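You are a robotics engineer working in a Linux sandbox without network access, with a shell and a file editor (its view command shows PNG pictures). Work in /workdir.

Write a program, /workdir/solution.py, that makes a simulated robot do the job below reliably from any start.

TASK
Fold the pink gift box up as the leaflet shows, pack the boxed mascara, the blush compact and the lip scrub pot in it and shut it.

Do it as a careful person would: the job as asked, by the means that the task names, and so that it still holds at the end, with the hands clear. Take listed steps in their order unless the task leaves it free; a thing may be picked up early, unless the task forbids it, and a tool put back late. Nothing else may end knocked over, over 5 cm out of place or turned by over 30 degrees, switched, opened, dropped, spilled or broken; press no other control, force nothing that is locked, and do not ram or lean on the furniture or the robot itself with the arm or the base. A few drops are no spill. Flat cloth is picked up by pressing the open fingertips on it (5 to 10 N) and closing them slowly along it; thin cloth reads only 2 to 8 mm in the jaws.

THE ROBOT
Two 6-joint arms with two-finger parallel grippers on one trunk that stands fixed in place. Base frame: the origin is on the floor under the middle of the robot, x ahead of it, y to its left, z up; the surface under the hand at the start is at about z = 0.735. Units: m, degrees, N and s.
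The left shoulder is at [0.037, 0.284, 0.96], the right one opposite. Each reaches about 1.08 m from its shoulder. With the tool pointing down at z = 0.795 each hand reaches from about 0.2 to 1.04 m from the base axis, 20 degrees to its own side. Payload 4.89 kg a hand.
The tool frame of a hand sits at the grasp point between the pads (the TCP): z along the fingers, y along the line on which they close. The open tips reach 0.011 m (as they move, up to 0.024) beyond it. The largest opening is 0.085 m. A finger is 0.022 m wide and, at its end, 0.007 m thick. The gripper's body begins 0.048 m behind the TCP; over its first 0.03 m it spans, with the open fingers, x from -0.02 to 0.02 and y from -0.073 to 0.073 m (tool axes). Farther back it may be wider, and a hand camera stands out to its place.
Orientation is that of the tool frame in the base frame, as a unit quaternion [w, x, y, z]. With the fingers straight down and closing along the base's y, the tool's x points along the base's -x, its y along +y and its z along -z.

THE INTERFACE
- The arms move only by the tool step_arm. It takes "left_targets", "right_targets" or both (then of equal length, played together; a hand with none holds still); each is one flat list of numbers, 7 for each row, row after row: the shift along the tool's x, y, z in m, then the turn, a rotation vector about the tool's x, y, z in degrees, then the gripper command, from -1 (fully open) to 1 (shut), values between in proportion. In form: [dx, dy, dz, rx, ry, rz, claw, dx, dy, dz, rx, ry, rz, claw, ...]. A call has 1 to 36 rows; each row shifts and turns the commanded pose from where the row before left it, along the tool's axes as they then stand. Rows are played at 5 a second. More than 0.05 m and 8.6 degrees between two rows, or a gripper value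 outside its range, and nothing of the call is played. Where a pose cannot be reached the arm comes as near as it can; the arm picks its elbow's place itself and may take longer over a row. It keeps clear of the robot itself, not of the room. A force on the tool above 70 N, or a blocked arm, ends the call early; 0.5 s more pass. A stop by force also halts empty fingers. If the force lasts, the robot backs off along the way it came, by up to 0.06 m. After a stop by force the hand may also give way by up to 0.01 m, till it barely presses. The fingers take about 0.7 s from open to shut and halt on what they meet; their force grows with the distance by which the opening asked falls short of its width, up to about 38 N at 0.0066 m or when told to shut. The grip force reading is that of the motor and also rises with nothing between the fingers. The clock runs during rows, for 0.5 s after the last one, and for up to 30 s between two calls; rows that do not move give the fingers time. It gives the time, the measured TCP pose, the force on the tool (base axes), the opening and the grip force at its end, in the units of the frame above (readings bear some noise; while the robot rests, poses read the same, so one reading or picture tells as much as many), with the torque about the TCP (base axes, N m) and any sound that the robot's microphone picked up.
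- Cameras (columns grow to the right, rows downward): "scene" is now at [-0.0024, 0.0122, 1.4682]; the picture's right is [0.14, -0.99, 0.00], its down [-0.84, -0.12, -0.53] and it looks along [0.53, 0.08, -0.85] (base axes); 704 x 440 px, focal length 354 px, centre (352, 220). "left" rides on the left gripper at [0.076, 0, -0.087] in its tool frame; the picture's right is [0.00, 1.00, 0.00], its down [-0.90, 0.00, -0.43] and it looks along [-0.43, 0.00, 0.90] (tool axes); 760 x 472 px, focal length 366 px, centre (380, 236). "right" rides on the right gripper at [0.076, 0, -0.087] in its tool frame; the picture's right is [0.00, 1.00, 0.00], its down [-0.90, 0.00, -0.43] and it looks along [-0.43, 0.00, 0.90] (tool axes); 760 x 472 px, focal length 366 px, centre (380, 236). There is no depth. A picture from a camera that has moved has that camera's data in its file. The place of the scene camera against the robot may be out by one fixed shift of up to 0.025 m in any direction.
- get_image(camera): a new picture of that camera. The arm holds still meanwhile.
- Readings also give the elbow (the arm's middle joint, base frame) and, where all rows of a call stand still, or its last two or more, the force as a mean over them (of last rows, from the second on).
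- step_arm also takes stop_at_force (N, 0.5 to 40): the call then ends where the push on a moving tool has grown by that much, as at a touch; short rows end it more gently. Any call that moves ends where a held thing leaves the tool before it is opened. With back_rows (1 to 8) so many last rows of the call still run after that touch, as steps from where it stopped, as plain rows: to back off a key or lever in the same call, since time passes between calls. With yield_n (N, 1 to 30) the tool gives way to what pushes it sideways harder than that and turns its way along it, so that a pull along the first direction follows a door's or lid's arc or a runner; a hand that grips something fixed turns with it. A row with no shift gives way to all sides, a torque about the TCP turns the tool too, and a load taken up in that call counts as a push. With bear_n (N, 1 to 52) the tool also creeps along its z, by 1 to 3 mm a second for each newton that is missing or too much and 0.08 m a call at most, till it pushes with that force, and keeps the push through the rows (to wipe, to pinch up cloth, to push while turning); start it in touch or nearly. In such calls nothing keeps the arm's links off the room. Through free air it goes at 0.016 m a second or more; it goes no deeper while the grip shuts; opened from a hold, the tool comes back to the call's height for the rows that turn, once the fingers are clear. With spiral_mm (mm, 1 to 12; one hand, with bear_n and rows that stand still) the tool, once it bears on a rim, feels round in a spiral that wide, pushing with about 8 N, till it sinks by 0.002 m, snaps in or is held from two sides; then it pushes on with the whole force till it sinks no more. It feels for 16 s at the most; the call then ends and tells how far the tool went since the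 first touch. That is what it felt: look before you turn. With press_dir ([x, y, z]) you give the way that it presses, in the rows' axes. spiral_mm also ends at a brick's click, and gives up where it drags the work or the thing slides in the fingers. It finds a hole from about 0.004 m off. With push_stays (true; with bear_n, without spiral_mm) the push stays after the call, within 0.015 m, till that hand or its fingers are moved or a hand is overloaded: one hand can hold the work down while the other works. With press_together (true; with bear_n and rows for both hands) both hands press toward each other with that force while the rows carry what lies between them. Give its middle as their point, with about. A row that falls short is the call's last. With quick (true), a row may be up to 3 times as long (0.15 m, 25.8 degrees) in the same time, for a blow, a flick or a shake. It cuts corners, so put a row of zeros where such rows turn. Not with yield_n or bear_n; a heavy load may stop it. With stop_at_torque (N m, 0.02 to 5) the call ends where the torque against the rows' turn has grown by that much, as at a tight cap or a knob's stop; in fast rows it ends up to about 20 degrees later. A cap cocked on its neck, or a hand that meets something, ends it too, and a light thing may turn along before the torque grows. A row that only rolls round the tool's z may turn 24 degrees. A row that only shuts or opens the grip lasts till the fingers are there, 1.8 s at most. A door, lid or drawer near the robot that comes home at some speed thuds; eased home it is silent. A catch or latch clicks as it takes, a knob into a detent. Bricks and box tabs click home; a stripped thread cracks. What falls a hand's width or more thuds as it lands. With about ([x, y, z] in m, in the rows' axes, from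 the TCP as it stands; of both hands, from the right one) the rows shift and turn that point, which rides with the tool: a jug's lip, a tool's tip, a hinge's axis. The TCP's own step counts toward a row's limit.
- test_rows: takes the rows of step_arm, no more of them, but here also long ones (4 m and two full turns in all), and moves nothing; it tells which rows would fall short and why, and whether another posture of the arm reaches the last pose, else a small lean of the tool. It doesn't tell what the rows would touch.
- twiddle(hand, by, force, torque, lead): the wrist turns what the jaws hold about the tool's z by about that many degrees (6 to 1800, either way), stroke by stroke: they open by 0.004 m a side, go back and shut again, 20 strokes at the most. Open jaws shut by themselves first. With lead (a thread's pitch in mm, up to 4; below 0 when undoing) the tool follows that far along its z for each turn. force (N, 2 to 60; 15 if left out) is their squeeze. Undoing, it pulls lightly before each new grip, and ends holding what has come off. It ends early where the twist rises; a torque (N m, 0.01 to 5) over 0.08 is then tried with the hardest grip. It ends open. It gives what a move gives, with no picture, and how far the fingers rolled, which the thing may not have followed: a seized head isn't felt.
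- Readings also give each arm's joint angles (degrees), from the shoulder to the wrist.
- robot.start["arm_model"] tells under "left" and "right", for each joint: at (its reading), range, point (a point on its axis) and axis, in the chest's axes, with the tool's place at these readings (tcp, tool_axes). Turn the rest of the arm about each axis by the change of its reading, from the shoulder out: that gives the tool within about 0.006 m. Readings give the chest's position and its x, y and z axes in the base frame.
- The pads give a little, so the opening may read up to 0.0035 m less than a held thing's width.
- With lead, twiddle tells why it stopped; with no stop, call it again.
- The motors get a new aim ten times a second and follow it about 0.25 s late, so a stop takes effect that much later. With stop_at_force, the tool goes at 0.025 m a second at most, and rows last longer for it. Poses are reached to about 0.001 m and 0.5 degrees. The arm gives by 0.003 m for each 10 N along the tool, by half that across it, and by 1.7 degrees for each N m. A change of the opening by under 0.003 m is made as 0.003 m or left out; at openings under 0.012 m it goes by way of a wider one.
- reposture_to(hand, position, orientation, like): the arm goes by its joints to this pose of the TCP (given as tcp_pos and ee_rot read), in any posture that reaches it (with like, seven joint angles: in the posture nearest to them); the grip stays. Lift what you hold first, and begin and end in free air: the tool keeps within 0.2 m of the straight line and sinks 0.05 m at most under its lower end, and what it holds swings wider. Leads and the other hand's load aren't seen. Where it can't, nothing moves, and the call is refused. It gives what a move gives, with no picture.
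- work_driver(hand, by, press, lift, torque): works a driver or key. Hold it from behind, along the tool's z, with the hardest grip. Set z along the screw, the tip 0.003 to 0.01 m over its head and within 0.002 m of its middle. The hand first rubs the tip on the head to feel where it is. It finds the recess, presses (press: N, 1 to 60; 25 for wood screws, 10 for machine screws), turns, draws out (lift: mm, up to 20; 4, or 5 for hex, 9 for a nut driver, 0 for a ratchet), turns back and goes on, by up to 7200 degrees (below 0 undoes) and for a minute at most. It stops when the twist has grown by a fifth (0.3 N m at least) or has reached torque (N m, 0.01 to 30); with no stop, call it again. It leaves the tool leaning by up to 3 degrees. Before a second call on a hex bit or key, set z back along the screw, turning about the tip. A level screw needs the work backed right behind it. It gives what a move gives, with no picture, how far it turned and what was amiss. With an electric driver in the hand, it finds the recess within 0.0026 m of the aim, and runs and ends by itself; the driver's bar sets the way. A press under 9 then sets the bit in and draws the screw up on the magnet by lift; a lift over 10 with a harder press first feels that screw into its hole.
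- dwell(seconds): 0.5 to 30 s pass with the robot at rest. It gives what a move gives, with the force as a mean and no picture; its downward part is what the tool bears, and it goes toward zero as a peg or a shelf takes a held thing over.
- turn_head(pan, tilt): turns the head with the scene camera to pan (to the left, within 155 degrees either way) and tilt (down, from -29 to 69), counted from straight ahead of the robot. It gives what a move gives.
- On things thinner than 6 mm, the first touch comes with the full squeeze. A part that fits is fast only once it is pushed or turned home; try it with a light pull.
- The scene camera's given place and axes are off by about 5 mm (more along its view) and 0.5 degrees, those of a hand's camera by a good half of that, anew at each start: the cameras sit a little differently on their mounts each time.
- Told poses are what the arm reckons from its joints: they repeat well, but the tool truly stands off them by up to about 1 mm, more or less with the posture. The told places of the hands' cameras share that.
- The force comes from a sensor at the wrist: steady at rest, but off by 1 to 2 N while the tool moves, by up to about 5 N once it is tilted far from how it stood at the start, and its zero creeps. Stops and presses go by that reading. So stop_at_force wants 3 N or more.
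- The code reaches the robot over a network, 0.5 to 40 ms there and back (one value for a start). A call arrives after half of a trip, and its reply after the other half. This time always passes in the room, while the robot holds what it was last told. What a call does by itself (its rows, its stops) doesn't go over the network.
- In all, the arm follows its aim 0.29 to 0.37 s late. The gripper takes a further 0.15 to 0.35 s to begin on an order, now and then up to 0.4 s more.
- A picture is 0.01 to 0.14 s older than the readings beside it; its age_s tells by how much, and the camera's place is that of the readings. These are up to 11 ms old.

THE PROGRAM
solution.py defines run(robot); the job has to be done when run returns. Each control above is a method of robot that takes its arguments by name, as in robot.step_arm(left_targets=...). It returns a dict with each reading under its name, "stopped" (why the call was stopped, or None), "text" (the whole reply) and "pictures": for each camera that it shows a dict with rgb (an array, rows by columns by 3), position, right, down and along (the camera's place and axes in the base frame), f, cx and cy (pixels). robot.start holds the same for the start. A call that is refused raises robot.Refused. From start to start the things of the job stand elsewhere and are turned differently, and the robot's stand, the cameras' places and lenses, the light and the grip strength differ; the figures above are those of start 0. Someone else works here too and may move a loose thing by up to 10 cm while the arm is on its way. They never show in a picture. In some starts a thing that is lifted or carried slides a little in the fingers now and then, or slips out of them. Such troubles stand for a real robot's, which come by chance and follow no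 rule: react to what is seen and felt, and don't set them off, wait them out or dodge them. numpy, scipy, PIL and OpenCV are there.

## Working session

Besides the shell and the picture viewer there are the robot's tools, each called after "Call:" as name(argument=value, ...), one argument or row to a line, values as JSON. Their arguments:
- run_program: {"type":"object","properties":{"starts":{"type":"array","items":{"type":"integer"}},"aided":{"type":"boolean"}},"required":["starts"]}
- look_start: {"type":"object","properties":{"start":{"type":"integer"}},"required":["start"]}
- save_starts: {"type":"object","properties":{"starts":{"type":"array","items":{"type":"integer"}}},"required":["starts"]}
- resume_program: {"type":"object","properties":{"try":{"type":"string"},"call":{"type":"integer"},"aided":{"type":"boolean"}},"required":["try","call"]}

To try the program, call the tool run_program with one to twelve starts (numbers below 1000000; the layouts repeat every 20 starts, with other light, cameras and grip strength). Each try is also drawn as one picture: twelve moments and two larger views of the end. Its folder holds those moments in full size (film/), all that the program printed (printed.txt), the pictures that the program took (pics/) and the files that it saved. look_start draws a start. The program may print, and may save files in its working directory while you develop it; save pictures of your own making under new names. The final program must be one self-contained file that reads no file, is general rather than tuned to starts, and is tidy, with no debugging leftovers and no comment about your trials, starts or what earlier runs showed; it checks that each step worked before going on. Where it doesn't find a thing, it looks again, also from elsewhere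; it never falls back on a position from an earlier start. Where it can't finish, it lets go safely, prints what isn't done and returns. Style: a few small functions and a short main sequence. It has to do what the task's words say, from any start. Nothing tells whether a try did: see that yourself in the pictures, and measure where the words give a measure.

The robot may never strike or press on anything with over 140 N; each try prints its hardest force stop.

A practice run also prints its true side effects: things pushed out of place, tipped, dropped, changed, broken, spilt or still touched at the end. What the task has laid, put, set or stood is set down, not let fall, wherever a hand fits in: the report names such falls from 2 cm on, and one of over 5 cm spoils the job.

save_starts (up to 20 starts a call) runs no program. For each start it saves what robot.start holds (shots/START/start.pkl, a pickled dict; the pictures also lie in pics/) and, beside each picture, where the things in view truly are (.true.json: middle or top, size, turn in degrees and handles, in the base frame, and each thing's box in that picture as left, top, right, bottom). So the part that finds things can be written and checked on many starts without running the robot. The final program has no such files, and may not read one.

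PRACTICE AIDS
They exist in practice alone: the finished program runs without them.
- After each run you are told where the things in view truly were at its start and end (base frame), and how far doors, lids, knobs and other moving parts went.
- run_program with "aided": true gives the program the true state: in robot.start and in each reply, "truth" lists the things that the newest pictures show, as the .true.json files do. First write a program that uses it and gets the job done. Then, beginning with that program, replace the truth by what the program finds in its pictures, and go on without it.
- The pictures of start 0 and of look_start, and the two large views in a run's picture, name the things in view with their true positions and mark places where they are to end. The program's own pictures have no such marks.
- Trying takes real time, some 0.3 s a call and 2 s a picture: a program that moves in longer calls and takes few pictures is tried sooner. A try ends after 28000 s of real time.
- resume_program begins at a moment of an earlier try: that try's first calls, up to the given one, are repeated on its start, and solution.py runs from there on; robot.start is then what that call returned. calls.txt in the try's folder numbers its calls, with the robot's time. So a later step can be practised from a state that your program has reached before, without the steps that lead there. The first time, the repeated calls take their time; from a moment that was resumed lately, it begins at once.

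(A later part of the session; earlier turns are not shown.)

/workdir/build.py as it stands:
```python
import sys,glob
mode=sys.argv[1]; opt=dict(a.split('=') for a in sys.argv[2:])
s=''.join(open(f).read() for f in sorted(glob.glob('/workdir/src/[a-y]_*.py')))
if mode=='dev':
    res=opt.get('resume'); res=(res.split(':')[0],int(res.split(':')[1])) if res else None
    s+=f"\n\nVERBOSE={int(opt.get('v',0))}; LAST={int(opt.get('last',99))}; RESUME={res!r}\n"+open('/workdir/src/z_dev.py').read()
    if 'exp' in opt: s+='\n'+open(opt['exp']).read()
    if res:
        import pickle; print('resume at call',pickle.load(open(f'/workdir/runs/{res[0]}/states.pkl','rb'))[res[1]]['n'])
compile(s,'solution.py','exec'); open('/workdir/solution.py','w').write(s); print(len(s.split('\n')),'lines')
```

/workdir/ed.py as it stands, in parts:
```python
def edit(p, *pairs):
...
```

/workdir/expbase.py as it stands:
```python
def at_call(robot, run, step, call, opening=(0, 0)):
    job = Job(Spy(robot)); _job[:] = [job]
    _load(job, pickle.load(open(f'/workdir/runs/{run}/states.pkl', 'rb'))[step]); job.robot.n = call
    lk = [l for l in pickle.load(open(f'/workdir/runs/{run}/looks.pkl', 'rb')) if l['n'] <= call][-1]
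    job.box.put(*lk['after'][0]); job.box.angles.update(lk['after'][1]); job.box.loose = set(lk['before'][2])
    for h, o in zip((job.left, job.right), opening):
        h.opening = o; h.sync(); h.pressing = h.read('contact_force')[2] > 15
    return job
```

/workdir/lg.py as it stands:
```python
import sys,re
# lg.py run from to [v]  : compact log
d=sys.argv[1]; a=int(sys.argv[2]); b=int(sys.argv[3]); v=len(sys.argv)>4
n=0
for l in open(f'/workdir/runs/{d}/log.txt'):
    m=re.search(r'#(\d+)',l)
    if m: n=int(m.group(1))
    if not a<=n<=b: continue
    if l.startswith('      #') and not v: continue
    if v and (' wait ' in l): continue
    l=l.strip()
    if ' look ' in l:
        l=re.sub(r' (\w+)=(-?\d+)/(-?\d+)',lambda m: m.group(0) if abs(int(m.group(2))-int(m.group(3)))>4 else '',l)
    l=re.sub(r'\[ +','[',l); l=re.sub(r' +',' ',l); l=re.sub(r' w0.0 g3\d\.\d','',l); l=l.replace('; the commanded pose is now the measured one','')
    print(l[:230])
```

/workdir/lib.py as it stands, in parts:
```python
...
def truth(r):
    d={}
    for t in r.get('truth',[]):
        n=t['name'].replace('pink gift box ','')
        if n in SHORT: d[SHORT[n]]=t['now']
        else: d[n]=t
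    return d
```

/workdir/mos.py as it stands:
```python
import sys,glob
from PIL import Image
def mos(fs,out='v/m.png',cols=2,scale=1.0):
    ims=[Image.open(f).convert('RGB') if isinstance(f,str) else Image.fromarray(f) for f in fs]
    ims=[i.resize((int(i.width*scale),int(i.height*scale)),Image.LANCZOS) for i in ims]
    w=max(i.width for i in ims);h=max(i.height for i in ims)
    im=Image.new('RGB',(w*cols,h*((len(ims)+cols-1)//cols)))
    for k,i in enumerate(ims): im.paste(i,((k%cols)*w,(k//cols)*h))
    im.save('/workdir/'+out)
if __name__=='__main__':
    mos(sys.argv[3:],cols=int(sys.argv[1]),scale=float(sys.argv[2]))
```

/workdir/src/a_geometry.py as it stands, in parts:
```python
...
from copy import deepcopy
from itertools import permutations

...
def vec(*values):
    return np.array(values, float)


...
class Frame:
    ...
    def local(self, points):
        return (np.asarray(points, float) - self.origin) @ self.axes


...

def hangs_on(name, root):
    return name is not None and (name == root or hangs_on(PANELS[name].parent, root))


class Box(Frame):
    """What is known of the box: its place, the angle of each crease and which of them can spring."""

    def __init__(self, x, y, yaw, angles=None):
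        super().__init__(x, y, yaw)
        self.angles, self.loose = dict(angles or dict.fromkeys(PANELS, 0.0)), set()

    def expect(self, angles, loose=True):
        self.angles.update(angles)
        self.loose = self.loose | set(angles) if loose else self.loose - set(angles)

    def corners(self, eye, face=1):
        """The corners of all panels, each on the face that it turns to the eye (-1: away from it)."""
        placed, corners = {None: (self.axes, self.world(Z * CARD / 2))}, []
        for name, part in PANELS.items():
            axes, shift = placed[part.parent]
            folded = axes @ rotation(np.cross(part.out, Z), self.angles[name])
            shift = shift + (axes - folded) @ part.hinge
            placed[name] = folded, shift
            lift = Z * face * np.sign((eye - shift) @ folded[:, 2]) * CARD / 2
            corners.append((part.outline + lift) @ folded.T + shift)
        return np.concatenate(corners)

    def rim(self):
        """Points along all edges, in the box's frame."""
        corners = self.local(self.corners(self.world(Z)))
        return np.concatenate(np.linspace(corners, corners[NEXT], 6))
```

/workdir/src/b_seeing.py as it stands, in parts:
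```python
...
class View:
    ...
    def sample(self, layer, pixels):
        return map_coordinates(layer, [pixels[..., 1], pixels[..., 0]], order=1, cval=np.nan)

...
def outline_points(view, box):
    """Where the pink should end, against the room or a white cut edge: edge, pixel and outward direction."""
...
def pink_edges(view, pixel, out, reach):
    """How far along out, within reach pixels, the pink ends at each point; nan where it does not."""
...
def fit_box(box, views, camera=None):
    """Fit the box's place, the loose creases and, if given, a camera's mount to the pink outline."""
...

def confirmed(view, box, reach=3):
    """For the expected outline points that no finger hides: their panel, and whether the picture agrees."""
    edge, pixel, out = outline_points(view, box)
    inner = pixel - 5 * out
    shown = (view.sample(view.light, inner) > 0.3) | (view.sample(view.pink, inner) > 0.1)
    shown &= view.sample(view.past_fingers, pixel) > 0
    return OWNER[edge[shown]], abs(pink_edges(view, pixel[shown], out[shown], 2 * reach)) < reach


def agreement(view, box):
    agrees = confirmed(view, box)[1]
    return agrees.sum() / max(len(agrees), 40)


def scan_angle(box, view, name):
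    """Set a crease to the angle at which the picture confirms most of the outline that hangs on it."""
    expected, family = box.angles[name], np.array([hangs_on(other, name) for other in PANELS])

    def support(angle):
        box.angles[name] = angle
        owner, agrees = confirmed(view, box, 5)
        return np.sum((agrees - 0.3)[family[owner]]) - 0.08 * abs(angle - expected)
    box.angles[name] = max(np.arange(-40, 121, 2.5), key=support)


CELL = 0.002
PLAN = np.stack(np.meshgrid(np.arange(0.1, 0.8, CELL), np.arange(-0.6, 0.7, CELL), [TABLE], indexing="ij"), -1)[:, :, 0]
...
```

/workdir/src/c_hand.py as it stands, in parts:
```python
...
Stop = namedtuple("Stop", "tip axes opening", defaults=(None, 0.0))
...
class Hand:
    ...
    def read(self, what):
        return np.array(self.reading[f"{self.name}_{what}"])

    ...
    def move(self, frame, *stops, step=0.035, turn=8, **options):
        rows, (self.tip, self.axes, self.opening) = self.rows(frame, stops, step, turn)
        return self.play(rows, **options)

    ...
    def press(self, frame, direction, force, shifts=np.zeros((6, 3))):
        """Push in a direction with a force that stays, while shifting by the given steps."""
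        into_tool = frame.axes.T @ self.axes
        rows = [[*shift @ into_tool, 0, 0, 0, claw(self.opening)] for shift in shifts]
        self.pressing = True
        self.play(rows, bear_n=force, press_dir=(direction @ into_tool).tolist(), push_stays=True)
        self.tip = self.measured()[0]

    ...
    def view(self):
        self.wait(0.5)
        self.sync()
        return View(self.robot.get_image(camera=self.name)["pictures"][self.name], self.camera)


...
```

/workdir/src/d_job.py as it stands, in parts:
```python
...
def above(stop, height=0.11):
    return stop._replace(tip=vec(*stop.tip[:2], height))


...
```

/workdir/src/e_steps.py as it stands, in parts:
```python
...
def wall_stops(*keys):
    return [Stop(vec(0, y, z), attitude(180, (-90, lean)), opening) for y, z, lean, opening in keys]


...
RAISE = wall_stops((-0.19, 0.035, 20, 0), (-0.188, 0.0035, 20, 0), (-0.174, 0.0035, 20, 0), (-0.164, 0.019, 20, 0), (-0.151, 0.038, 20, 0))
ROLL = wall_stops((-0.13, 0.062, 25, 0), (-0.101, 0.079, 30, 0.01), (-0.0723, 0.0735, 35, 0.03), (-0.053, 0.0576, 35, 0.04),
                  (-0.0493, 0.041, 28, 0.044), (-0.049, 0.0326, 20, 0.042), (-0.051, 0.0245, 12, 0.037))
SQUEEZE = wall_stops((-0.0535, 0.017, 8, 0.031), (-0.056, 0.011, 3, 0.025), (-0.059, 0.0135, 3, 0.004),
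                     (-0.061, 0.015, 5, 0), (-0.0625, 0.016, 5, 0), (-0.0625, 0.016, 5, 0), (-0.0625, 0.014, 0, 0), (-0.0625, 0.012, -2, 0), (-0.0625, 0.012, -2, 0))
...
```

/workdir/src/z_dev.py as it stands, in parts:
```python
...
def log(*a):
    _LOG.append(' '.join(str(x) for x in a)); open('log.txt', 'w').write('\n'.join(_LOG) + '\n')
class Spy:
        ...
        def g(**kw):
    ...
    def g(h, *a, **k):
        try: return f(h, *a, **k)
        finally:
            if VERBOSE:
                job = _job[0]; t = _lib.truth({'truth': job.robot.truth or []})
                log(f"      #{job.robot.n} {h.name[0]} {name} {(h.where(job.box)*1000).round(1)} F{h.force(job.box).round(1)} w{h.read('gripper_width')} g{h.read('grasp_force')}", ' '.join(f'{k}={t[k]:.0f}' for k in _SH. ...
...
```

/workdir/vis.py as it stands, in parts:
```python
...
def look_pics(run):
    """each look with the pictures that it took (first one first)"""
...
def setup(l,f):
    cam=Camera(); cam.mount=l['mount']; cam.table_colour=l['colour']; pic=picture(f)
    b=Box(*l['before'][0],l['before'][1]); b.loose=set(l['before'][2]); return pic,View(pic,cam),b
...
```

Call:
resume_program(
  try="059_start8",
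  call=248,
  aided=true,
)

```text
start 8: the program ran to its end; ended at 496 s after 27 calls; force stops 0; side effects: gift is still touched; picture: runs/060_start8/film.png
truly, at the start (base frame, m): pink gift box middle [0.478, 0.229, 0.736], turned -29.0 degrees; boxed mascara middle [0.546, -0.075, 0.749], turned 17.0 degrees; pink gift box inside top [0.478, 0.23, 0.738], turned -29.0 degrees; blush compact middle [0.549, -0.152, 0.748], turned 0.0 degrees; lip scrub pot middle [0.59, -0.219, 0.749], turned 21.0 degrees; gift box leaflet middle [0.8, 0.155, 0.868], turned -90.0 degrees; pink gift box right back ear middle [0.616, 0.256, 0.736], turned to 0.0 degrees (shut 90.0, open 0.0); pink gift box right lid wing middle [0.65, 0.34, 0.736], turned to 0.0 degrees (shut 90.0, open 0.0); spares tray middle [0.561, -0.151, 0.743], turned 12.0 degrees; pink gift box right side middle [0.573, 0.177, 0.736], turned to -0.0 degrees (shut 90.0, open 0.0); pink gift box lid middle [0.563, 0.384, 0.736], turned to -0.0 degrees (shut 90.0, open 0.0); pink gift box back wall middle [0.521, 0.309, 0.736], turned to -0.0 degrees (shut 90.0, open 0.0); pink gift box lid flap middle [0.602, 0.456, 0.736], turned to 0.0 degrees (shut 90.0, open 0.0); pink gift box right front ear middle [0.528, 0.096, 0.736], turned to -0.0 degrees (shut 90.0, open 0.0); pink gift box left lid wing middle [0.478, 0.434, 0.736], turned to 0.0 degrees (shut 90.0, open 0.0); pink gift box front wall middle [0.434, 0.149, 0.736], turned to -0.0 degrees (shut 90.0, open 0.0)
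truly, at the end (base frame, m): pink gift box middle [0.482, 0.233, 0.736], turned -3.0 degrees; boxed mascara middle [0.546, -0.075, 0.749], turned 17.0 degrees; pink gift box inside top [0.482, 0.234, 0.738], turned -3.0 degrees; blush compact middle [0.549, -0.152, 0.748], turned 0.0 degrees; pink gift box back wall middle [0.486, 0.324, 0.736], turned to 0.1 degrees (shut 90.0, open 0.0); pink gift box left back ear middle [0.428, 0.298, 0.761], turned to 90.6 degrees (shut 90.0, open 0.0); pink gift box right back ear middle [0.542, 0.294, 0.762], turned to 87.7 degrees (shut 90.0, open 0.0); pink gift box inner wall middle [0.478, 0.158, 0.792], turned to 66.5 degrees (shut 90.0, open 0.0); pink gift box wall top middle [0.477, 0.136, 0.779], turned to 37.1 degrees (shut 90.0, open 0.0); pink gift box left side middle [0.398, 0.237, 0.761], turned to 89.5 degrees (shut 90.0, open 0.0); pink gift box right side middle [0.567, 0.228, 0.761], turned to 88.0 degrees (shut 90.0, open 0.0); pink gift box front wall middle [0.478, 0.151, 0.756], turned to 52.0 degrees (shut 90.0, open 0.0); pink gift box lid middle [0.49, 0.41, 0.737], turned to -0.1 degrees (shut 90.0, open 0.0); pink gift box left front ear middle [0.424, 0.172, 0.761], turned to 89.5 degrees (shut 90.0, open 0.0); pink gift box left lid wing middle [0.393, 0.417, 0.737], turned to 0.0 degrees (shut 90.0, open 0.0); pink gift box right lid wing middle [0.588, 0.408, 0.737], turned to 0.0 degrees (shut 90.0, open 0.0)
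truly, parts that move: pink gift box right back ear turns from 90 (shut) to 0 (open) degrees: 0 at the start, -31.9 to 148.9 on the way, 87.7 at the end; pink gift box right lid wing turns from 90 (shut) to 0 (open) degrees: 0 at the start, 0 to 0 on the way, 0 at the end; pink gift box right side turns from 90 (shut) to 0 (open) degrees: -0 at the start, -0 to 147.7 on the way, 88 at the end; pink gift box lid turns from 90 (shut) to 0 (open) degrees: -0 at the start, -0.1 to -0 on the way, -0.1 at the end; pink gift box back wall turns from 90 (shut) to 0 (open) degrees: -0 at the start, -0 to 0.3 on the way, 0.1 at the end; pink gift box lid flap turns from 90 (shut) to 0 (open) degrees: 0 at the start, 0 to 0.1 on the way, 0.1 at the end; pink gift box right front ear turns from 90 (shut) to 0 (open) degrees: -0 at the start, -31.9 to 152.2 on the way, 88.5 at the end; pink gift box left lid wing turns from 90 (shut) to 0 (open) degrees: 0 at the start, 0 to 0 on the way, 0 at the end
```

Call:
resume_program(
  try="059_start17",
  call=579,
  aided=true,
)

```text
start 17: the program ran to its end; ended at 1001 s after 8 calls; force stops 0; side effects: spare blush is still touched; picture: runs/061_start17/film.png
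truly, at the start (base frame, m): pink gift box middle [0.41, 0.139, 0.736], turned 17.0 degrees; boxed mascara middle [0.464, -0.153, 0.749], turned -97.0 degrees; pink gift box inside top [0.409, 0.141, 0.738], turned 17.0 degrees; blush compact middle [0.392, -0.126, 0.748], turned -114.0 degrees; lip scrub pot middle [0.314, -0.136, 0.749], turned -93.0 degrees; gift box leaflet middle [0.693, 0.144, 0.868], turned -74.0 degrees; pink gift box right back ear middle [0.488, 0.257, 0.736], turned to 0.0 degrees (shut 90.0, open 0.0); pink gift box right side middle [0.514, 0.17, 0.736], turned to -0.0 degrees (shut 90.0, open 0.0); pink gift box right lid wing middle [0.452, 0.34, 0.736], turned to 0.0 degrees (shut 90.0, open 0.0); pink gift box right front ear middle [0.54, 0.082, 0.736], turned to -0.0 degrees (shut 90.0, open 0.0); spares tray middle [0.387, -0.137, 0.743], turned -102.0 degrees; pink gift box back wall middle [0.384, 0.227, 0.736], turned to -0.0 degrees (shut 90.0, open 0.0); pink gift box inner wall middle [0.452, -0.001, 0.736], turned to 0.0 degrees (shut 90.0, open 0.0); pink gift box lid middle [0.359, 0.309, 0.736], turned to -0.0 degrees (shut 90.0, open 0.0); pink gift box wall top middle [0.444, 0.025, 0.736], turned to -0.0 degrees (shut 90.0, open 0.0); pink gift box front wall middle [0.436, 0.052, 0.736], turned to -0.0 degrees (shut 90.0, open 0.0)
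truly, at the end (base frame, m): pink gift box middle [0.433, 0.203, 0.736], turned 0.0 degrees; boxed mascara middle [0.431, 0.239, 0.748], turned -180.0 degrees; pink gift box inside top [0.433, 0.205, 0.738], turned 0.0 degrees; blush compact middle [0.392, -0.128, 0.779], turned -114.0 degrees; lip scrub pot middle [0.314, -0.136, 0.749], turned -93.0 degrees; spares tray middle [0.387, -0.137, 0.743], turned -102.0 degrees; pink gift box lid flap middle [0.433, 0.38, 0.873], turned to 83.0 degrees (shut 90.0, open 0.0); pink gift box lid middle [0.433, 0.349, 0.814], turned to 0.6 degrees (shut 90.0, open 0.0); pink gift box left lid wing middle [0.356, 0.339, 0.829], turned to 97.4 degrees (shut 90.0, open 0.0); pink gift box right lid wing middle [0.51, 0.338, 0.829], turned to 98.2 degrees (shut 90.0, open 0.0); pink gift box front wall middle [0.432, 0.136, 0.761], turned to 89.4 degrees (shut 90.0, open 0.0); pink gift box wall top middle [0.432, 0.14, 0.785], turned to 93.8 degrees (shut 90.0, open 0.0); pink gift box inner wall middle [0.432, 0.143, 0.761], turned to 85.3 degrees (shut 90.0, open 0.0); pink gift box right front ear middle [0.487, 0.14, 0.761], turned to 89.6 degrees (shut 90.0, open 0.0); pink gift box left side middle [0.349, 0.204, 0.761], turned to 89.7 degrees (shut 90.0, open 0.0); pink gift box back wall middle [0.433, 0.287, 0.754], turned to 44.0 degrees (shut 90.0, open 0.0)
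truly, parts that move: pink gift box right back ear turns from 90 (shut) to 0 (open) degrees: 0 at the start, -40.9 to 151.5 on the way, 89.4 at the end; pink gift box right side turns from 90 (shut) to 0 (open) degrees: -0 at the start, -0 to 149.9 on the way, 89.7 at the end; pink gift box right lid wing turns from 90 (shut) to 0 (open) degrees: 0 at the start, 0 to 165.2 on the way, 98.2 at the end; pink gift box right front ear turns from 90 (shut) to 0 (open) degrees: -0 at the start, -41 to 149.4 on the way, 89.6 at the end; pink gift box back wall turns from 90 (shut) to 0 (open) degrees: -0 at the start, -0 to 44.7 on the way, 44 at the end; pink gift box inner wall turns from 90 (shut) to 0 (open) degrees: 0 at the start, 0 to 108.8 on the way, 85.3 at the end; pink gift box lid turns from 90 (shut) to 0 (open) degrees: -0 at the start, -0.8 to 9.4 on the way, 0.6 at the end; pink gift box wall top turns from 90 (shut) to 0 (open) degrees: -0 at the start, -0 to 97.7 on the way, 93.8 at the end
```

```bash
cd /workdir; python lg.py 060_start8 260 300 v | cut -c1-130; cat runs/061_start17/log.txt | cut -c1-130 | tail -9
```

```text
#260 r move [-0.4 -51. 25.9] F[1.1 0.7 3.3] w0.0371 g0.9 WT=65 IW=66
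#261 ! stopped in row 3 (right hand): the held thing left the tool
#261 r move [-0.6 -52.9 17.2] F[-0.5 1.2 1.7] w0.0412 g0.5 FW=86 WT=70 IW=70
#262 r move [-0.4 -54.6 17. ] F[-0.7 -1.6 0.4] w0.0313 g4.3 IW=79
#263 r move [-0.2 -57.7 12. ] F[0.6 -6. 4.7] w0.0241 g5.4 FW=88 WT=67 IW=93
#264 r move [-0.1 -64.3 11.6] F[1.5 -11.8 0.3] w0.0096 g29.0 FW=90 IW=112
#265 r move [-0.2 -64.2 11.8] F[4.6 -2.7 -4.1] w0.0104 g38.0 IW=113
#266 r move [-0.3 -64.2 11.8] F[4.1 3.3 -8.2] w0.0104 g38.2
#267 r move [-0.5 -64.2 11.9] F[4.3 2.5 -7.5] w0.0104 g38.4 WT=66
#268 r move [-0.4 -64.9 12.7] F[-1. -5.3 -0.1] w0.0093 g39.1 WT=67
#269 r move [-0.1 -64.7 12. ] F[-0.9 -5.5 0.3] w0.0093 g38.7
#270 r move [-0.1 -64.7 11.9] F[0. -6.8 6.1] w0.0093 g38.6
#271 r move [-0.1 -64.6 11.9] F[-0.9 -7.9 10.6] w0.0093 g38.4
#272 r move [-0.1 -64.6 11.9] F[-1.5 -9. 14.9] w0.0093 g38.3
#273 r move [0. -64.6 11.9] F[-2.6 -9.9 19.3] w0.0093 g39.2

#274 r move [0. -62.6 3.7] F[-0.9 2. 1.6] w0.0357 g0.9 FW=88 WT=58 IW=102
#275 r move [0.2 -62.1 108.7] F[0.6 0.2 -0.5] w0.0351 g0.0 FW=52 WT=37 IW=66
[[-0.97, -0.26, 0.0], [-0.26, 0.97, -0.01], [-0.0, -0.01, -1.0]]
      #580 r move [ -40.  -329.7   11.2] F[ 0.3 -1.3 -0.5] w0.0536 g4.8 LS=90 RFE=90 LFE=90 FW=89 WT=94 IW=85 FL=83 RW=98 LW=97
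      #581 r wait [ -40.  -329.8   11.2] F[ 0.4 -1.2 -0.5] w0.0536 g4.9 
      #582 r wait [ -40.  -329.8   11.2] F[ 0.4 -1.1 -0.7] w0.0536 g5.6 
      #583 r wait [ -40.  -329.8   11.2] F[ 0.3 -1.2 -0.6] w0.0536 g4.2 
      #584 r move [ -40.  -329.7   10.5] F[ 0.3 -1.  -0.5] w0.0536 g19.3 
      #585 r wait [ -40.  -329.7   10.6] F[ 0.1 -1.2 -0.5] w0.0536 g19.5 
      #586 r move [ -40.8 -330.2   41.2] F[ 0.5 -0.4 -1.3] w0.0536 g19.7 
      #587 r wait [ -40.7 -330.2   41.1] F[ 0.6 -0.4 -1.5] w0.0536 g19.6 
```

```bash
cd /workdir; cat > t5.py <<'E'
import sys,re
for d in sys.argv[1:]:
    L=open(f'/workdir/runs/{d}/log.txt').read().split('\n')
    i=[k for k,l in enumerate(L) if l.startswith('== 4')][0]; j=[k for k,l in enumerate(L) if l.startswith('== ') and k>i][0]; out=[]; err=''
    for l in L[i:j]:
        if ' look ' in l: err=re.search(r'err\(.*?,(.*?),',l).group(1)
        p=re.search(r' r (\w+) \[(.*?)\] F\[(.*?)\]',l)
        if 'heard' in l: out.append('CLICK')
        if p:
            P=[float(x) for x in p.group(2).split()]; F=[float(x) for x in p.group(3).split()]
            if (p.group(1)=='press' and P[2]<2.5 and F[1]<-7) or (p.group(1)=='move' and -180<P[1]<-173 and 2<P[2]<6): out.append(f'{p.group(1)} {P[1]} z{P[2]} F{F[1]} e{err};')
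            w=re.search(r' w([\d.]+) g([\d.]+)',l)
            if w and 0.005<float(w.group(1))<0.013 and P[2]<20 and not (out and out[-1].startswith('sq')): out.append(f'sq {P[1]} F{F[1]} w{w.group(1)};')
    print(d,*out[:7])
E
python t5.py 059_start8 059_start16 059_start17 059_start0 058_start3 058_start7 058_start8 058_start15 058_start17 058_start0
```

```text
059_start8 press -176.7 z0.7 F-10.0 e2.1; move -177.9 z4.2 F-11.1 e1.8; sq -62.7 F-11.8 w0.0128; CLICK
059_start16 press -173.9 z1.0 F-8.4 e-0.2; press -173.3 z1.0 F-11.3 e-0.2; move -175.0 z3.6 F-3.6 e-0.5; sq -61.4 F3.3 w0.0127; CLICK
059_start17 press -173.9 z0.6 F-11.2 e0.0; move -175.8 z3.7 F-7.2 e-0.3; sq -63.7 F-3.7 w0.0105; CLICK
059_start0 press -176.4 z0.1 F-9.7 e1.6; move -177.3 z4.7 F-11.5 e1.4; sq -63.6 F-4.5 w0.0117; CLICK
058_start3 press -173.9 z0.2 F-9.9 e-0.2; move -175.1 z3.5 F-2.6 e-0.6; sq -61.6 F-5.5 w0.0104; CLICK
058_start7 press -174.1 z0.5 F-11.3 e-0.4; move -175.2 z3.7 F-5.9 e-0.9; sq -61.8 F-2.2 w0.0115; CLICK
058_start8 press -176.5 z0.5 F-11.0 e2.2; move -177.4 z4.0 F-11.9 e1.7; sq -63.8 F-14.1 w0.0104; CLICK
058_start15 press -172.9 z0.8 F-11.9 e-0.1; move -174.7 z3.8 F-4.8 e-0.7; sq -61.0 F1.0 w0.0112; CLICK
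058_start17 press -174.6 z0.7 F-10.5 e0.3; move -176.2 z3.2 F-13.5 e0.4; sq -61.5 F1.9 w0.0129; CLICK
058_start0 press -175.4 z-0.2 F-12.8 e1.3; move -177.7 z3.4 F-8.1 e1.3; sq -63.7 F-14.3 w0.0108; CLICK
```

```bash
cd /workdir; grep -n -B2 -A3 "heard" runs/059_start8/log.txt | cut -c1-140 | head -20; for r in 059_start16 059_start17 059_start0 058_start3; do grep -B1 -A1 "heard" runs/$r/log.txt | cut -c1-120; done; cat reg.py
```

```text
331-         ~~~~~~~~~~~^^^^^
332-  File "solution.py", line 994, in fold_front_wall
333:    until(job, "locking the front wall", lambda: job.right.heard.count("click") > 1, lambda: roll_wall(job))
334-    ~~~~~^^^^^^^^^^^^^^^^^^^^^^^^^^^^^^^^^^^^^^^^^^^^^^^^^^^^^^^^^^^^^^^^^^^^^^^^^^^^^^^^^^^^^^^^^^^^^^^^^^^
335-  File "solution.py", line 805, in until
336-    raise Trouble(f"{what} did not work")
      #372 r move [  0.3 -60.8  62.3] F[ 0.6 -0.1  0.5] w0.0 g20.3 
   #373 > heard: click, click
      #373 r press [  0.4 -60.5  54.2] F[ 0.4 -0.3  5.9] w0.0 g18.3 WT=81 IW=98
      #332 r move [  0.5 -60.8  62.2] F[ 0.4 -0.2  0.5] w0.0 g16.0 
   #333 > heard: click, click
      #333 r press [  0.4 -60.4  53.3] F[-0.2  0.   3.6] w0.0 g11.4 WT=81 IW=98
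      #279 r move [  0.4 -60.6  62. ] F[0.2 0.2 0.2] w0.0 g28.9 
   #280 > heard: click, click
      #280 r press [  0.3 -60.8  52.7] F[1.3 0.  5.3] w0.0 g28.3 WT=81 IW=98
      #318 r press [  1.1 -61.7  53.3] F[0.7 0.2 2.5] w0.0 g29.0 WT=80 IW=99
   #319 > heard: click, click
      #319 r press [  1.1 -60.8  51.7] F[-4.6  0.5 25.1] w0.0 g29.9 WT=89 IW=90
# offline regression of the looks: python reg.py RUNS... ; variants through env V
import os; os.environ['OMP_NUM_THREADS']='1'; os.environ['OPENBLAS_NUM_THREADS']='1'
from vis import *
import vis, lib
from multiprocessing import Pool
SH=dict(lib.SHORT); SH.update({'flap':'FL','left wing':'LW','right wing':'RW'})
def one(l):
    pic,v,b=setup(l,l['last'])
    b.expect({'base':6.0*bool(l['after'][1]['base'])},bool(l['after'][1]['base']))
    for u in l['unsure']: scan_angle(b,v,u)
    fit_box(b,[v]); t=lib.truth({'truth':l['truth']})
    if 'pink gift box' not in t: return None
    F=true_frame({'truth':l['truth']}); d=(b.origin-F.o)@b.axes*1000
    return dict(run=l['run'],n=l['n'],hand=l['hand'][0],a=agreement(v,b),d=(d[0],d[1],wrap(b.pose[2]-F.yaw)),ang={SH[k]:b.angles[k]-t[SH[k]] for k in b.loose if k in SH and SH[k] in t},u=l['unsure'])
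if __name__=='__main__':
    L=[]
    for run in sys.argv[1:]:
        for l in look_pics(run):
            if l['files'] and np.linalg.norm(l['after'][0][:2]-l['before'][0][:2])<0.01: l['run']=run; L.append(l)
    R=[r for r in Pool(2).map(one,L) if r and abs(r['d'][1])<20]
    a=np.array([r['a'] for r in R]); d=np.array([r['d'] for r in R])
    print(len(R),'agree pct',np.percentile(a,[0,3,10,50]).round(2),'rms',np.sqrt((d**2).mean(0)).round(2),'max',abs(d).max(0).round(1))
    for k in sorted({k for r in R for k in r['ang']}):
        e=np.array([r['ang'][k] for r in R if k in r['ang']]); print(k,f'{e.mean():.1f}+-{e.std():.1f}',end='; ')
    print(); print([(r['run'][9:],r['n'],r['hand'],round(float(r['a']),2)) for r in R if r['a']<0.68])
```

```bash
cd /workdir
cat expbase.py > exp.py; cat >> exp.py <<'E'
def run(robot):
    job = at_call(robot, '059_start8', 4, 248); h, box = job.right, job.box
    stops = RAISE + ROLL + SQUEEZE[:2] + wall_stops((-0.060, 0.0135, 3, 0.0075), (-0.0635, 0.014, 0, 0.0075), (-0.0635, 0.014, 0, 0.0075))
    stops[2] = stops[2]._replace(tip=stops[2].tip + 0.001 * Y); stops[3] = stops[3]._replace(tip=stops[3].tip + 0.001 * Y)
    h.move(box, above(stops[0]), stops[0], step=0.02)
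    for stop in stops[1:]:
        for _ in range(3):
            with suppress(Slipped):
                h.move(box, stop, step=0.004, turn=2); break
    for f in (15, 25, 35, 45, 45):
        with suppress(Slipped):
            h.press(box, -Z, f, np.zeros((5, 3)))
        if 'click' in h.heard: break
    o = Stop(box.local(h.tip), None, 0.035)
    with suppress(Slipped): h.move(box, o, o, o)
    h.move(box, above(o), step=0.015)
E
python build.py dev v=1 exp=exp.py
```

```text
1330 lines
```

Call:
resume_program(
  try="059_start8",
  call=248,
  aided=true,
)

```text
start 8: the program ran to its end; ended at 495 s after 24 calls; force stops 0; side effects: gift is still touched; picture: runs/062_start8/film.png
truly, at the start (base frame, m): pink gift box middle [0.478, 0.229, 0.736], turned -29.0 degrees; boxed mascara middle [0.546, -0.075, 0.749], turned 17.0 degrees; pink gift box inside top [0.478, 0.23, 0.738], turned -29.0 degrees; blush compact middle [0.549, -0.152, 0.748], turned 0.0 degrees; lip scrub pot middle [0.59, -0.219, 0.749], turned 21.0 degrees; gift box leaflet middle [0.8, 0.155, 0.868], turned -90.0 degrees; pink gift box right back ear middle [0.616, 0.256, 0.736], turned to 0.0 degrees (shut 90.0, open 0.0); pink gift box right lid wing middle [0.65, 0.34, 0.736], turned to 0.0 degrees (shut 90.0, open 0.0); spares tray middle [0.561, -0.151, 0.743], turned 12.0 degrees; pink gift box right side middle [0.573, 0.177, 0.736], turned to -0.0 degrees (shut 90.0, open 0.0); pink gift box lid middle [0.563, 0.384, 0.736], turned to -0.0 degrees (shut 90.0, open 0.0); pink gift box back wall middle [0.521, 0.309, 0.736], turned to -0.0 degrees (shut 90.0, open 0.0); pink gift box lid flap middle [0.602, 0.456, 0.736], turned to 0.0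 degrees (shut 90.0, open 0.0); pink gift box right front ear middle [0.528, 0.096, 0.736], turned to -0.0 degrees (shut 90.0, open 0.0); pink gift box left lid wing middle [0.478, 0.434, 0.736], turned to 0.0 degrees (shut 90.0, open 0.0); pink gift box front wall middle [0.434, 0.149, 0.736], turned to -0.0 degrees (shut 90.0, open 0.0)
truly, at the end (base frame, m): pink gift box middle [0.482, 0.233, 0.736], turned -3.0 degrees; boxed mascara middle [0.546, -0.075, 0.749], turned 17.0 degrees; pink gift box inside top [0.482, 0.235, 0.738], turned -3.0 degrees; blush compact middle [0.549, -0.152, 0.748], turned 0.0 degrees; lip scrub pot middle [0.59, -0.219, 0.749], turned 21.0 degrees; pink gift box back wall middle [0.486, 0.324, 0.736], turned to 0.0 degrees (shut 90.0, open 0.0); pink gift box left back ear middle [0.428, 0.298, 0.761], turned to 90.6 degrees (shut 90.0, open 0.0); pink gift box right back ear middle [0.542, 0.295, 0.762], turned to 87.8 degrees (shut 90.0, open 0.0); pink gift box wall top middle [0.479, 0.17, 0.786], turned to 78.2 degrees (shut 90.0, open 0.0); pink gift box inner wall middle [0.479, 0.173, 0.763], turned to 100.8 degrees (shut 90.0, open 0.0); pink gift box front wall middle [0.479, 0.166, 0.761], turned to 89.5 degrees (shut 90.0, open 0.0); pink gift box left front ear middle [0.424, 0.172, 0.761], turned to 89.6 degrees (shut 90.0, open 0.0); pink gift box right front ear middle [0.534, 0.167, 0.762], turned to 89.6 degrees (shut 90.0, open 0.0); pink gift box left side middle [0.398, 0.237, 0.761], turned to 89.6 degrees (shut 90.0, open 0.0); pink gift box right side middle [0.566, 0.229, 0.761], turned to 88.8 degrees (shut 90.0, open 0.0); pink gift box lid middle [0.49, 0.41, 0.736], turned to -0.0 degrees (shut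 90.0, open 0.0)
truly, parts that move: pink gift box right back ear turns from 90 (shut) to 0 (open) degrees: 0 at the start, 0 to 87.8 on the way, 87.8 at the end; pink gift box right lid wing turns from 90 (shut) to 0 (open) degrees: 0 at the start, 0 to 0 on the way, 0 at the end; pink gift box right side turns from 90 (shut) to 0 (open) degrees: -0 at the start, -0 to 88.8 on the way, 88.8 at the end; pink gift box lid turns from 90 (shut) to 0 (open) degrees: -0 at the start, -0 to -0 on the way, -0 at the end; pink gift box back wall turns from 90 (shut) to 0 (open) degrees: -0 at the start, -0 to 0.1 on the way, 0 at the end; pink gift box lid flap turns from 90 (shut) to 0 (open) degrees: 0 at the start, 0 to 0 on the way, 0 at the end; pink gift box right front ear turns from 90 (shut) to 0 (open) degrees: -0 at the start, -0 to 90.2 on the way, 89.6 at the end; pink gift box left lid wing turns from 90 (shut) to 0 (open) degrees: 0 at the start, 0 to 0 on the way, 0 at the end
```

```bash
cd /workdir; python lg.py 062_start8 256 300 v | cut -c1-130
```

```text
#256 r move [-0.5 -73.2 74.4] F[0.3 -1. 1.9] w0.0299 g0.5 FW=77
#257 r move [-0.6 -53.3 58.8] F[1.9 -2. 3.5] w0.0409 g0.9 FW=90 WT=18 IW=48
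#258 r move [-0.6 -49.9 42.2] F[0.9 -0.7 3.5] w0.0441 g0.1 WT=41 IW=56
#259 r move [-0.8 -49.3 34.6] F[1.6 -2.1 5.6] w0.042 g2.5 WT=55
#260 r move [-0.5 -51.3 26.9] F[1.1 -3.1 5.8] w0.036 g3.3 WT=67 IW=63
#261 r move [-0.2 -53.5 18.2] F[1.1 -0.5 3.9] w0.0316 g1.6 WT=77 IW=68
#262 ! stopped in row 3 (right hand): the held thing left the tool
#262 r move [-0.5 -57.9 12.7] F[2.5 -0.2 -0.1] w0.0235 g3.0 FW=88 WT=85 IW=74
#263 r move [-0.5 -57.4 12.7] F[-1.1 -6.3 4.9] w0.0244 g5.0
#264 r move [-0.2 -61.2 13.5] F[-0.6 -7.4 0.4] w0.0159 g26.4 WT=75 IW=95
#265 r move [-0.1 -64.5 13.6] F[-0.8 -5.8 0.5] w0.0093 g27.9 FW=90 WT=71 IW=109
#266 r move [-0. -64.5 13.6] F[-0.6 -5.4 -0.1] w0.0093 g28.0
#267 r press [-0. -64.4 13.6] F[-0.8 -8.5 15.2] w0.0093 g27.6
#268 r press [-0. -64.4 13.5] F[-2.6 -10.5 23.8] w0.0093 g27.5
#269 r press [0.2 -64.2 12.8] F[-5.4 -13.6 35.5] w0.0093 g28.5 WT=76 IW=105
#270 > heard: click, click
#270 r press [1. -64. 3.1] F[-6.5 -14.8 37.3] w0.0093 g9.5 WT=79 IW=101
#271 r move [1. -62.2 -1.8] F[-0.8 -3.4 26.7] w0.0391 g8.9
#272 r move [-0.3 -63.1 92.6] F[0.6 0. -0.4] w0.0348 g0.1
```

```bash
cd /workdir; cat > e1.py <<'E'
from ed import edit
edit('a_geometry.py', ('from itertools import permutations', 'from itertools import permutations, product'),
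 (('def hangs_on(name, root):', 'class Box(Frame):'), ''))
edit('b_seeing.py', (('def confirmed(view, box, reach=3):', 'CELL = 0.002'), '''def confirmed(view, box, reach=3):
    """For each expected outline point that no finger hides, whether the picture agrees."""
    _, pixel, out = outline_points(view, box)
    inner = pixel - 5 * out
    shown = (view.sample(view.light, inner) > 0.3) | (view.sample(view.pink, inner) > 0.1)
    shown &= view.sample(view.past_fingers, pixel) > 0
    return abs(pink_edges(view, pixel[shown], out[shown], 2 * reach)) < reach


def agreement(view, box):
    agrees = confirmed(view, box)
    return agrees.sum() / max(len(agrees), 40)


def scan_angles(box, view, names):
    """Set some creases to the angles at which the picture confirms most of the outline."""
    expected = vec(*[box.angles[name] for name in names])

    def support(angles):
        box.angles.update(zip(names, angles))
        return np.sum(confirmed(view, box, 5) - SCAN_B) - 0.08 * abs(angles - expected).sum()
    box.angles.update(zip(names, max(product(*[np.arange(-40, 121, 2.5 * len(names)) for _ in names]), key=support)))


'''))
E
sed -n 1,30p ed.py; cp -r src src_bak6; python e1.py; grep -n "def hangs_on\|class Box\|^CELL" src/*.py; sed -n 1,60p vis.py | cut -c1-160
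```

```text
def edit(p, *pairs):
    p='/workdir/src/'+p; s=open(p).read()
    for a,b in pairs:
        if isinstance(a,tuple):
            i=s.index(a[0]); j=s.index(a[1],i) if a[1] else len(s); s=s[:i]+b+s[j:]
        else:
            assert s.count(a)==1,(p,a,s.count(a)); s=s.replace(a,b)
    open(p,'w').write(s)
src/a_geometry.py:140:class Box(Frame):
src/b_seeing.py:146:CELL = 0.002
import pickle,numpy as np,cv2,sys,time,glob
for f in sorted(glob.glob('/workdir/src/[ab]_*.py')): exec(open(f).read())
from dev import true_frame
from mos import mos
def draw(pic,view,box,reach=4):
    im=pic['rgb'].copy(); e,p,o=outline_points(view,box); d=pink_edges(view,p,o,reach)
    for q,k in zip(p,d):
        cv2.circle(im,tuple(np.int32(q*16)),20,(0,255,0) if abs(k)<1.5 else (255,160,0) if np.isfinite(k) else (255,0,0),-1,cv2.LINE_AA,4)
    return im
import json
from PIL import Image
def picture(path):
    j=json.load(open(path[:-4]+'.json')); j['rgb']=np.array(Image.open(path).convert('RGB')); return j
def looks(run):
    """pairs each logged look with its last picture"""
    L=pickle.load(open(f'/workdir/runs/{run}/looks.pkl','rb')); return L
def look_pics(run):
    """each look with the pictures that it took (first one first)"""
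    L=looks(run); fs=sorted(glob.glob(f'/workdir/runs/{run}/pics/*.png'),key=lambda f:int(f.split('/')[-1].split('_')[0])); fs=[f for f in fs if 'scene' not in 
    pos=[np.array(json.load(open(f[:-4]+'.json'))['position']) for f in fs]; k=0
    for l in L:
        l['files']=[]
        for j in range(k,len(fs)):
            if l['hand'] in fs[j] and l['eye'] is not None and np.linalg.norm(pos[j]-l['eye'])<1e-6:
                l['files']=[f for f in fs[max(k,j-3):j+1] if l['hand'] in f]; l['last']=fs[j]; k=j+1; break
    return L
def setup(l,f):
    cam=Camera(); cam.mount=l['mount']; cam.table_colour=l['colour']; pic=picture(f)
    b=Box(*l['before'][0],l['before'][1]); b.loose=set(l['before'][2]); return pic,View(pic,cam),b
def drawc(pic,view,box):
    im=pic['rgb'].copy(); e,p,o=outline_points(view,box); d=pink_edges(view,p,o,6); inner=p-5*o
    shown=((view.sample(view.light,inner)>0.3)|(view.sample(view.pink,inner)>0.1))&(view.sample(view.past_fingers,p)>0)
    for q,k,s in zip(p,d,shown): cv2.circle(im,tuple(np.int32(q*16)),26,(80,80,255) if not s else (0,255,0) if abs(k)<3 else (255,0,0),-1,cv2.LINE_AA,4)
    return im
```

```bash
cd /workdir; cat > t6.py <<'E'
import os; os.environ['OMP_NUM_THREADS']='1'; os.environ['OPENBLAS_NUM_THREADS']='1'
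from vis import *
import vis, lib
from multiprocessing import Pool
SH=dict(lib.SHORT); SH.update({'flap':'FL','left wing':'LW','right wing':'RW'})
def one(l):
    res=[]; t=lib.truth({'truth':l['truth']}); u=('back wall','lid') if l['unsure']==('lid',) else l['unsure']
    if SH[u[0]] not in t: return None
    for B in (0.3,0.5):
        vis.SCAN_B=B; pic,v,b=setup(l,l['last']); b.expect({'base':6.0*bool(l['after'][1]['base'])},bool(l['after'][1]['base']))
        t0=time.time(); scan_angles(b,v,u); fit_box(b,[v]); res.append(round(sum(b.angles[k]-t[SH[k]] for k in u)))
    return l['run'][:3]+'_'+l['run'][9:],l['n'],SH[u[0]],round(t[SH[u[0]]]),round(sum(l['after'][1][k]-t[SH[k]] for k in u)),*res,round(time.time()-t0,1)
if __name__=='__main__':
    L=[]
    for run in sys.argv[1:]:
        for l in look_pics(run):
            if l['files'] and l['unsure']: l['run']=run; L.append(l)
    R=[r for r in Pool(2).map(one,L) if r]; print(len(R), 'time', np.percentile([r[-1] for r in R],[50,100]))
    for r in R:
        if max(abs(x) for x in r[4:7])>8: print(r)
E
time python t6.py 059_start16 059_start0 059_start17 059_start8 058_start3 058_start7 058_start15 2>&1 | tail -40
```

```text
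128 time [ 1.4 20.4]
('059_16', 660, 'BW', 87, -21, -2, 4, 16.8)
('059_16', 689, 'BW', 87, -20, 24, 24, 16.7)
('059_16', 718, 'BW', 87, -20, 0, 0, 16.7)
('059_16', 747, 'BW', 87, -21, -4, 0, 14.1)
('059_0', 623, 'BW', 87, -18, -4, -4, 13.3)
('059_0', 652, 'BW', 87, -20, -4, -4, 17.2)
('059_0', 684, 'BW', 87, -21, -4, -4, 18.9)
('059_0', 716, 'BW', 88, -20, -5, -5, 20.4)
('059_17', 123, 'LS', 88, 0, 0, -125, 1.3)
('058_3', 387, 'FL', 82, 12, 1, 1, 1.6)
real	5m21.905s
user	9m54.367s
sys	0m2.402s
```

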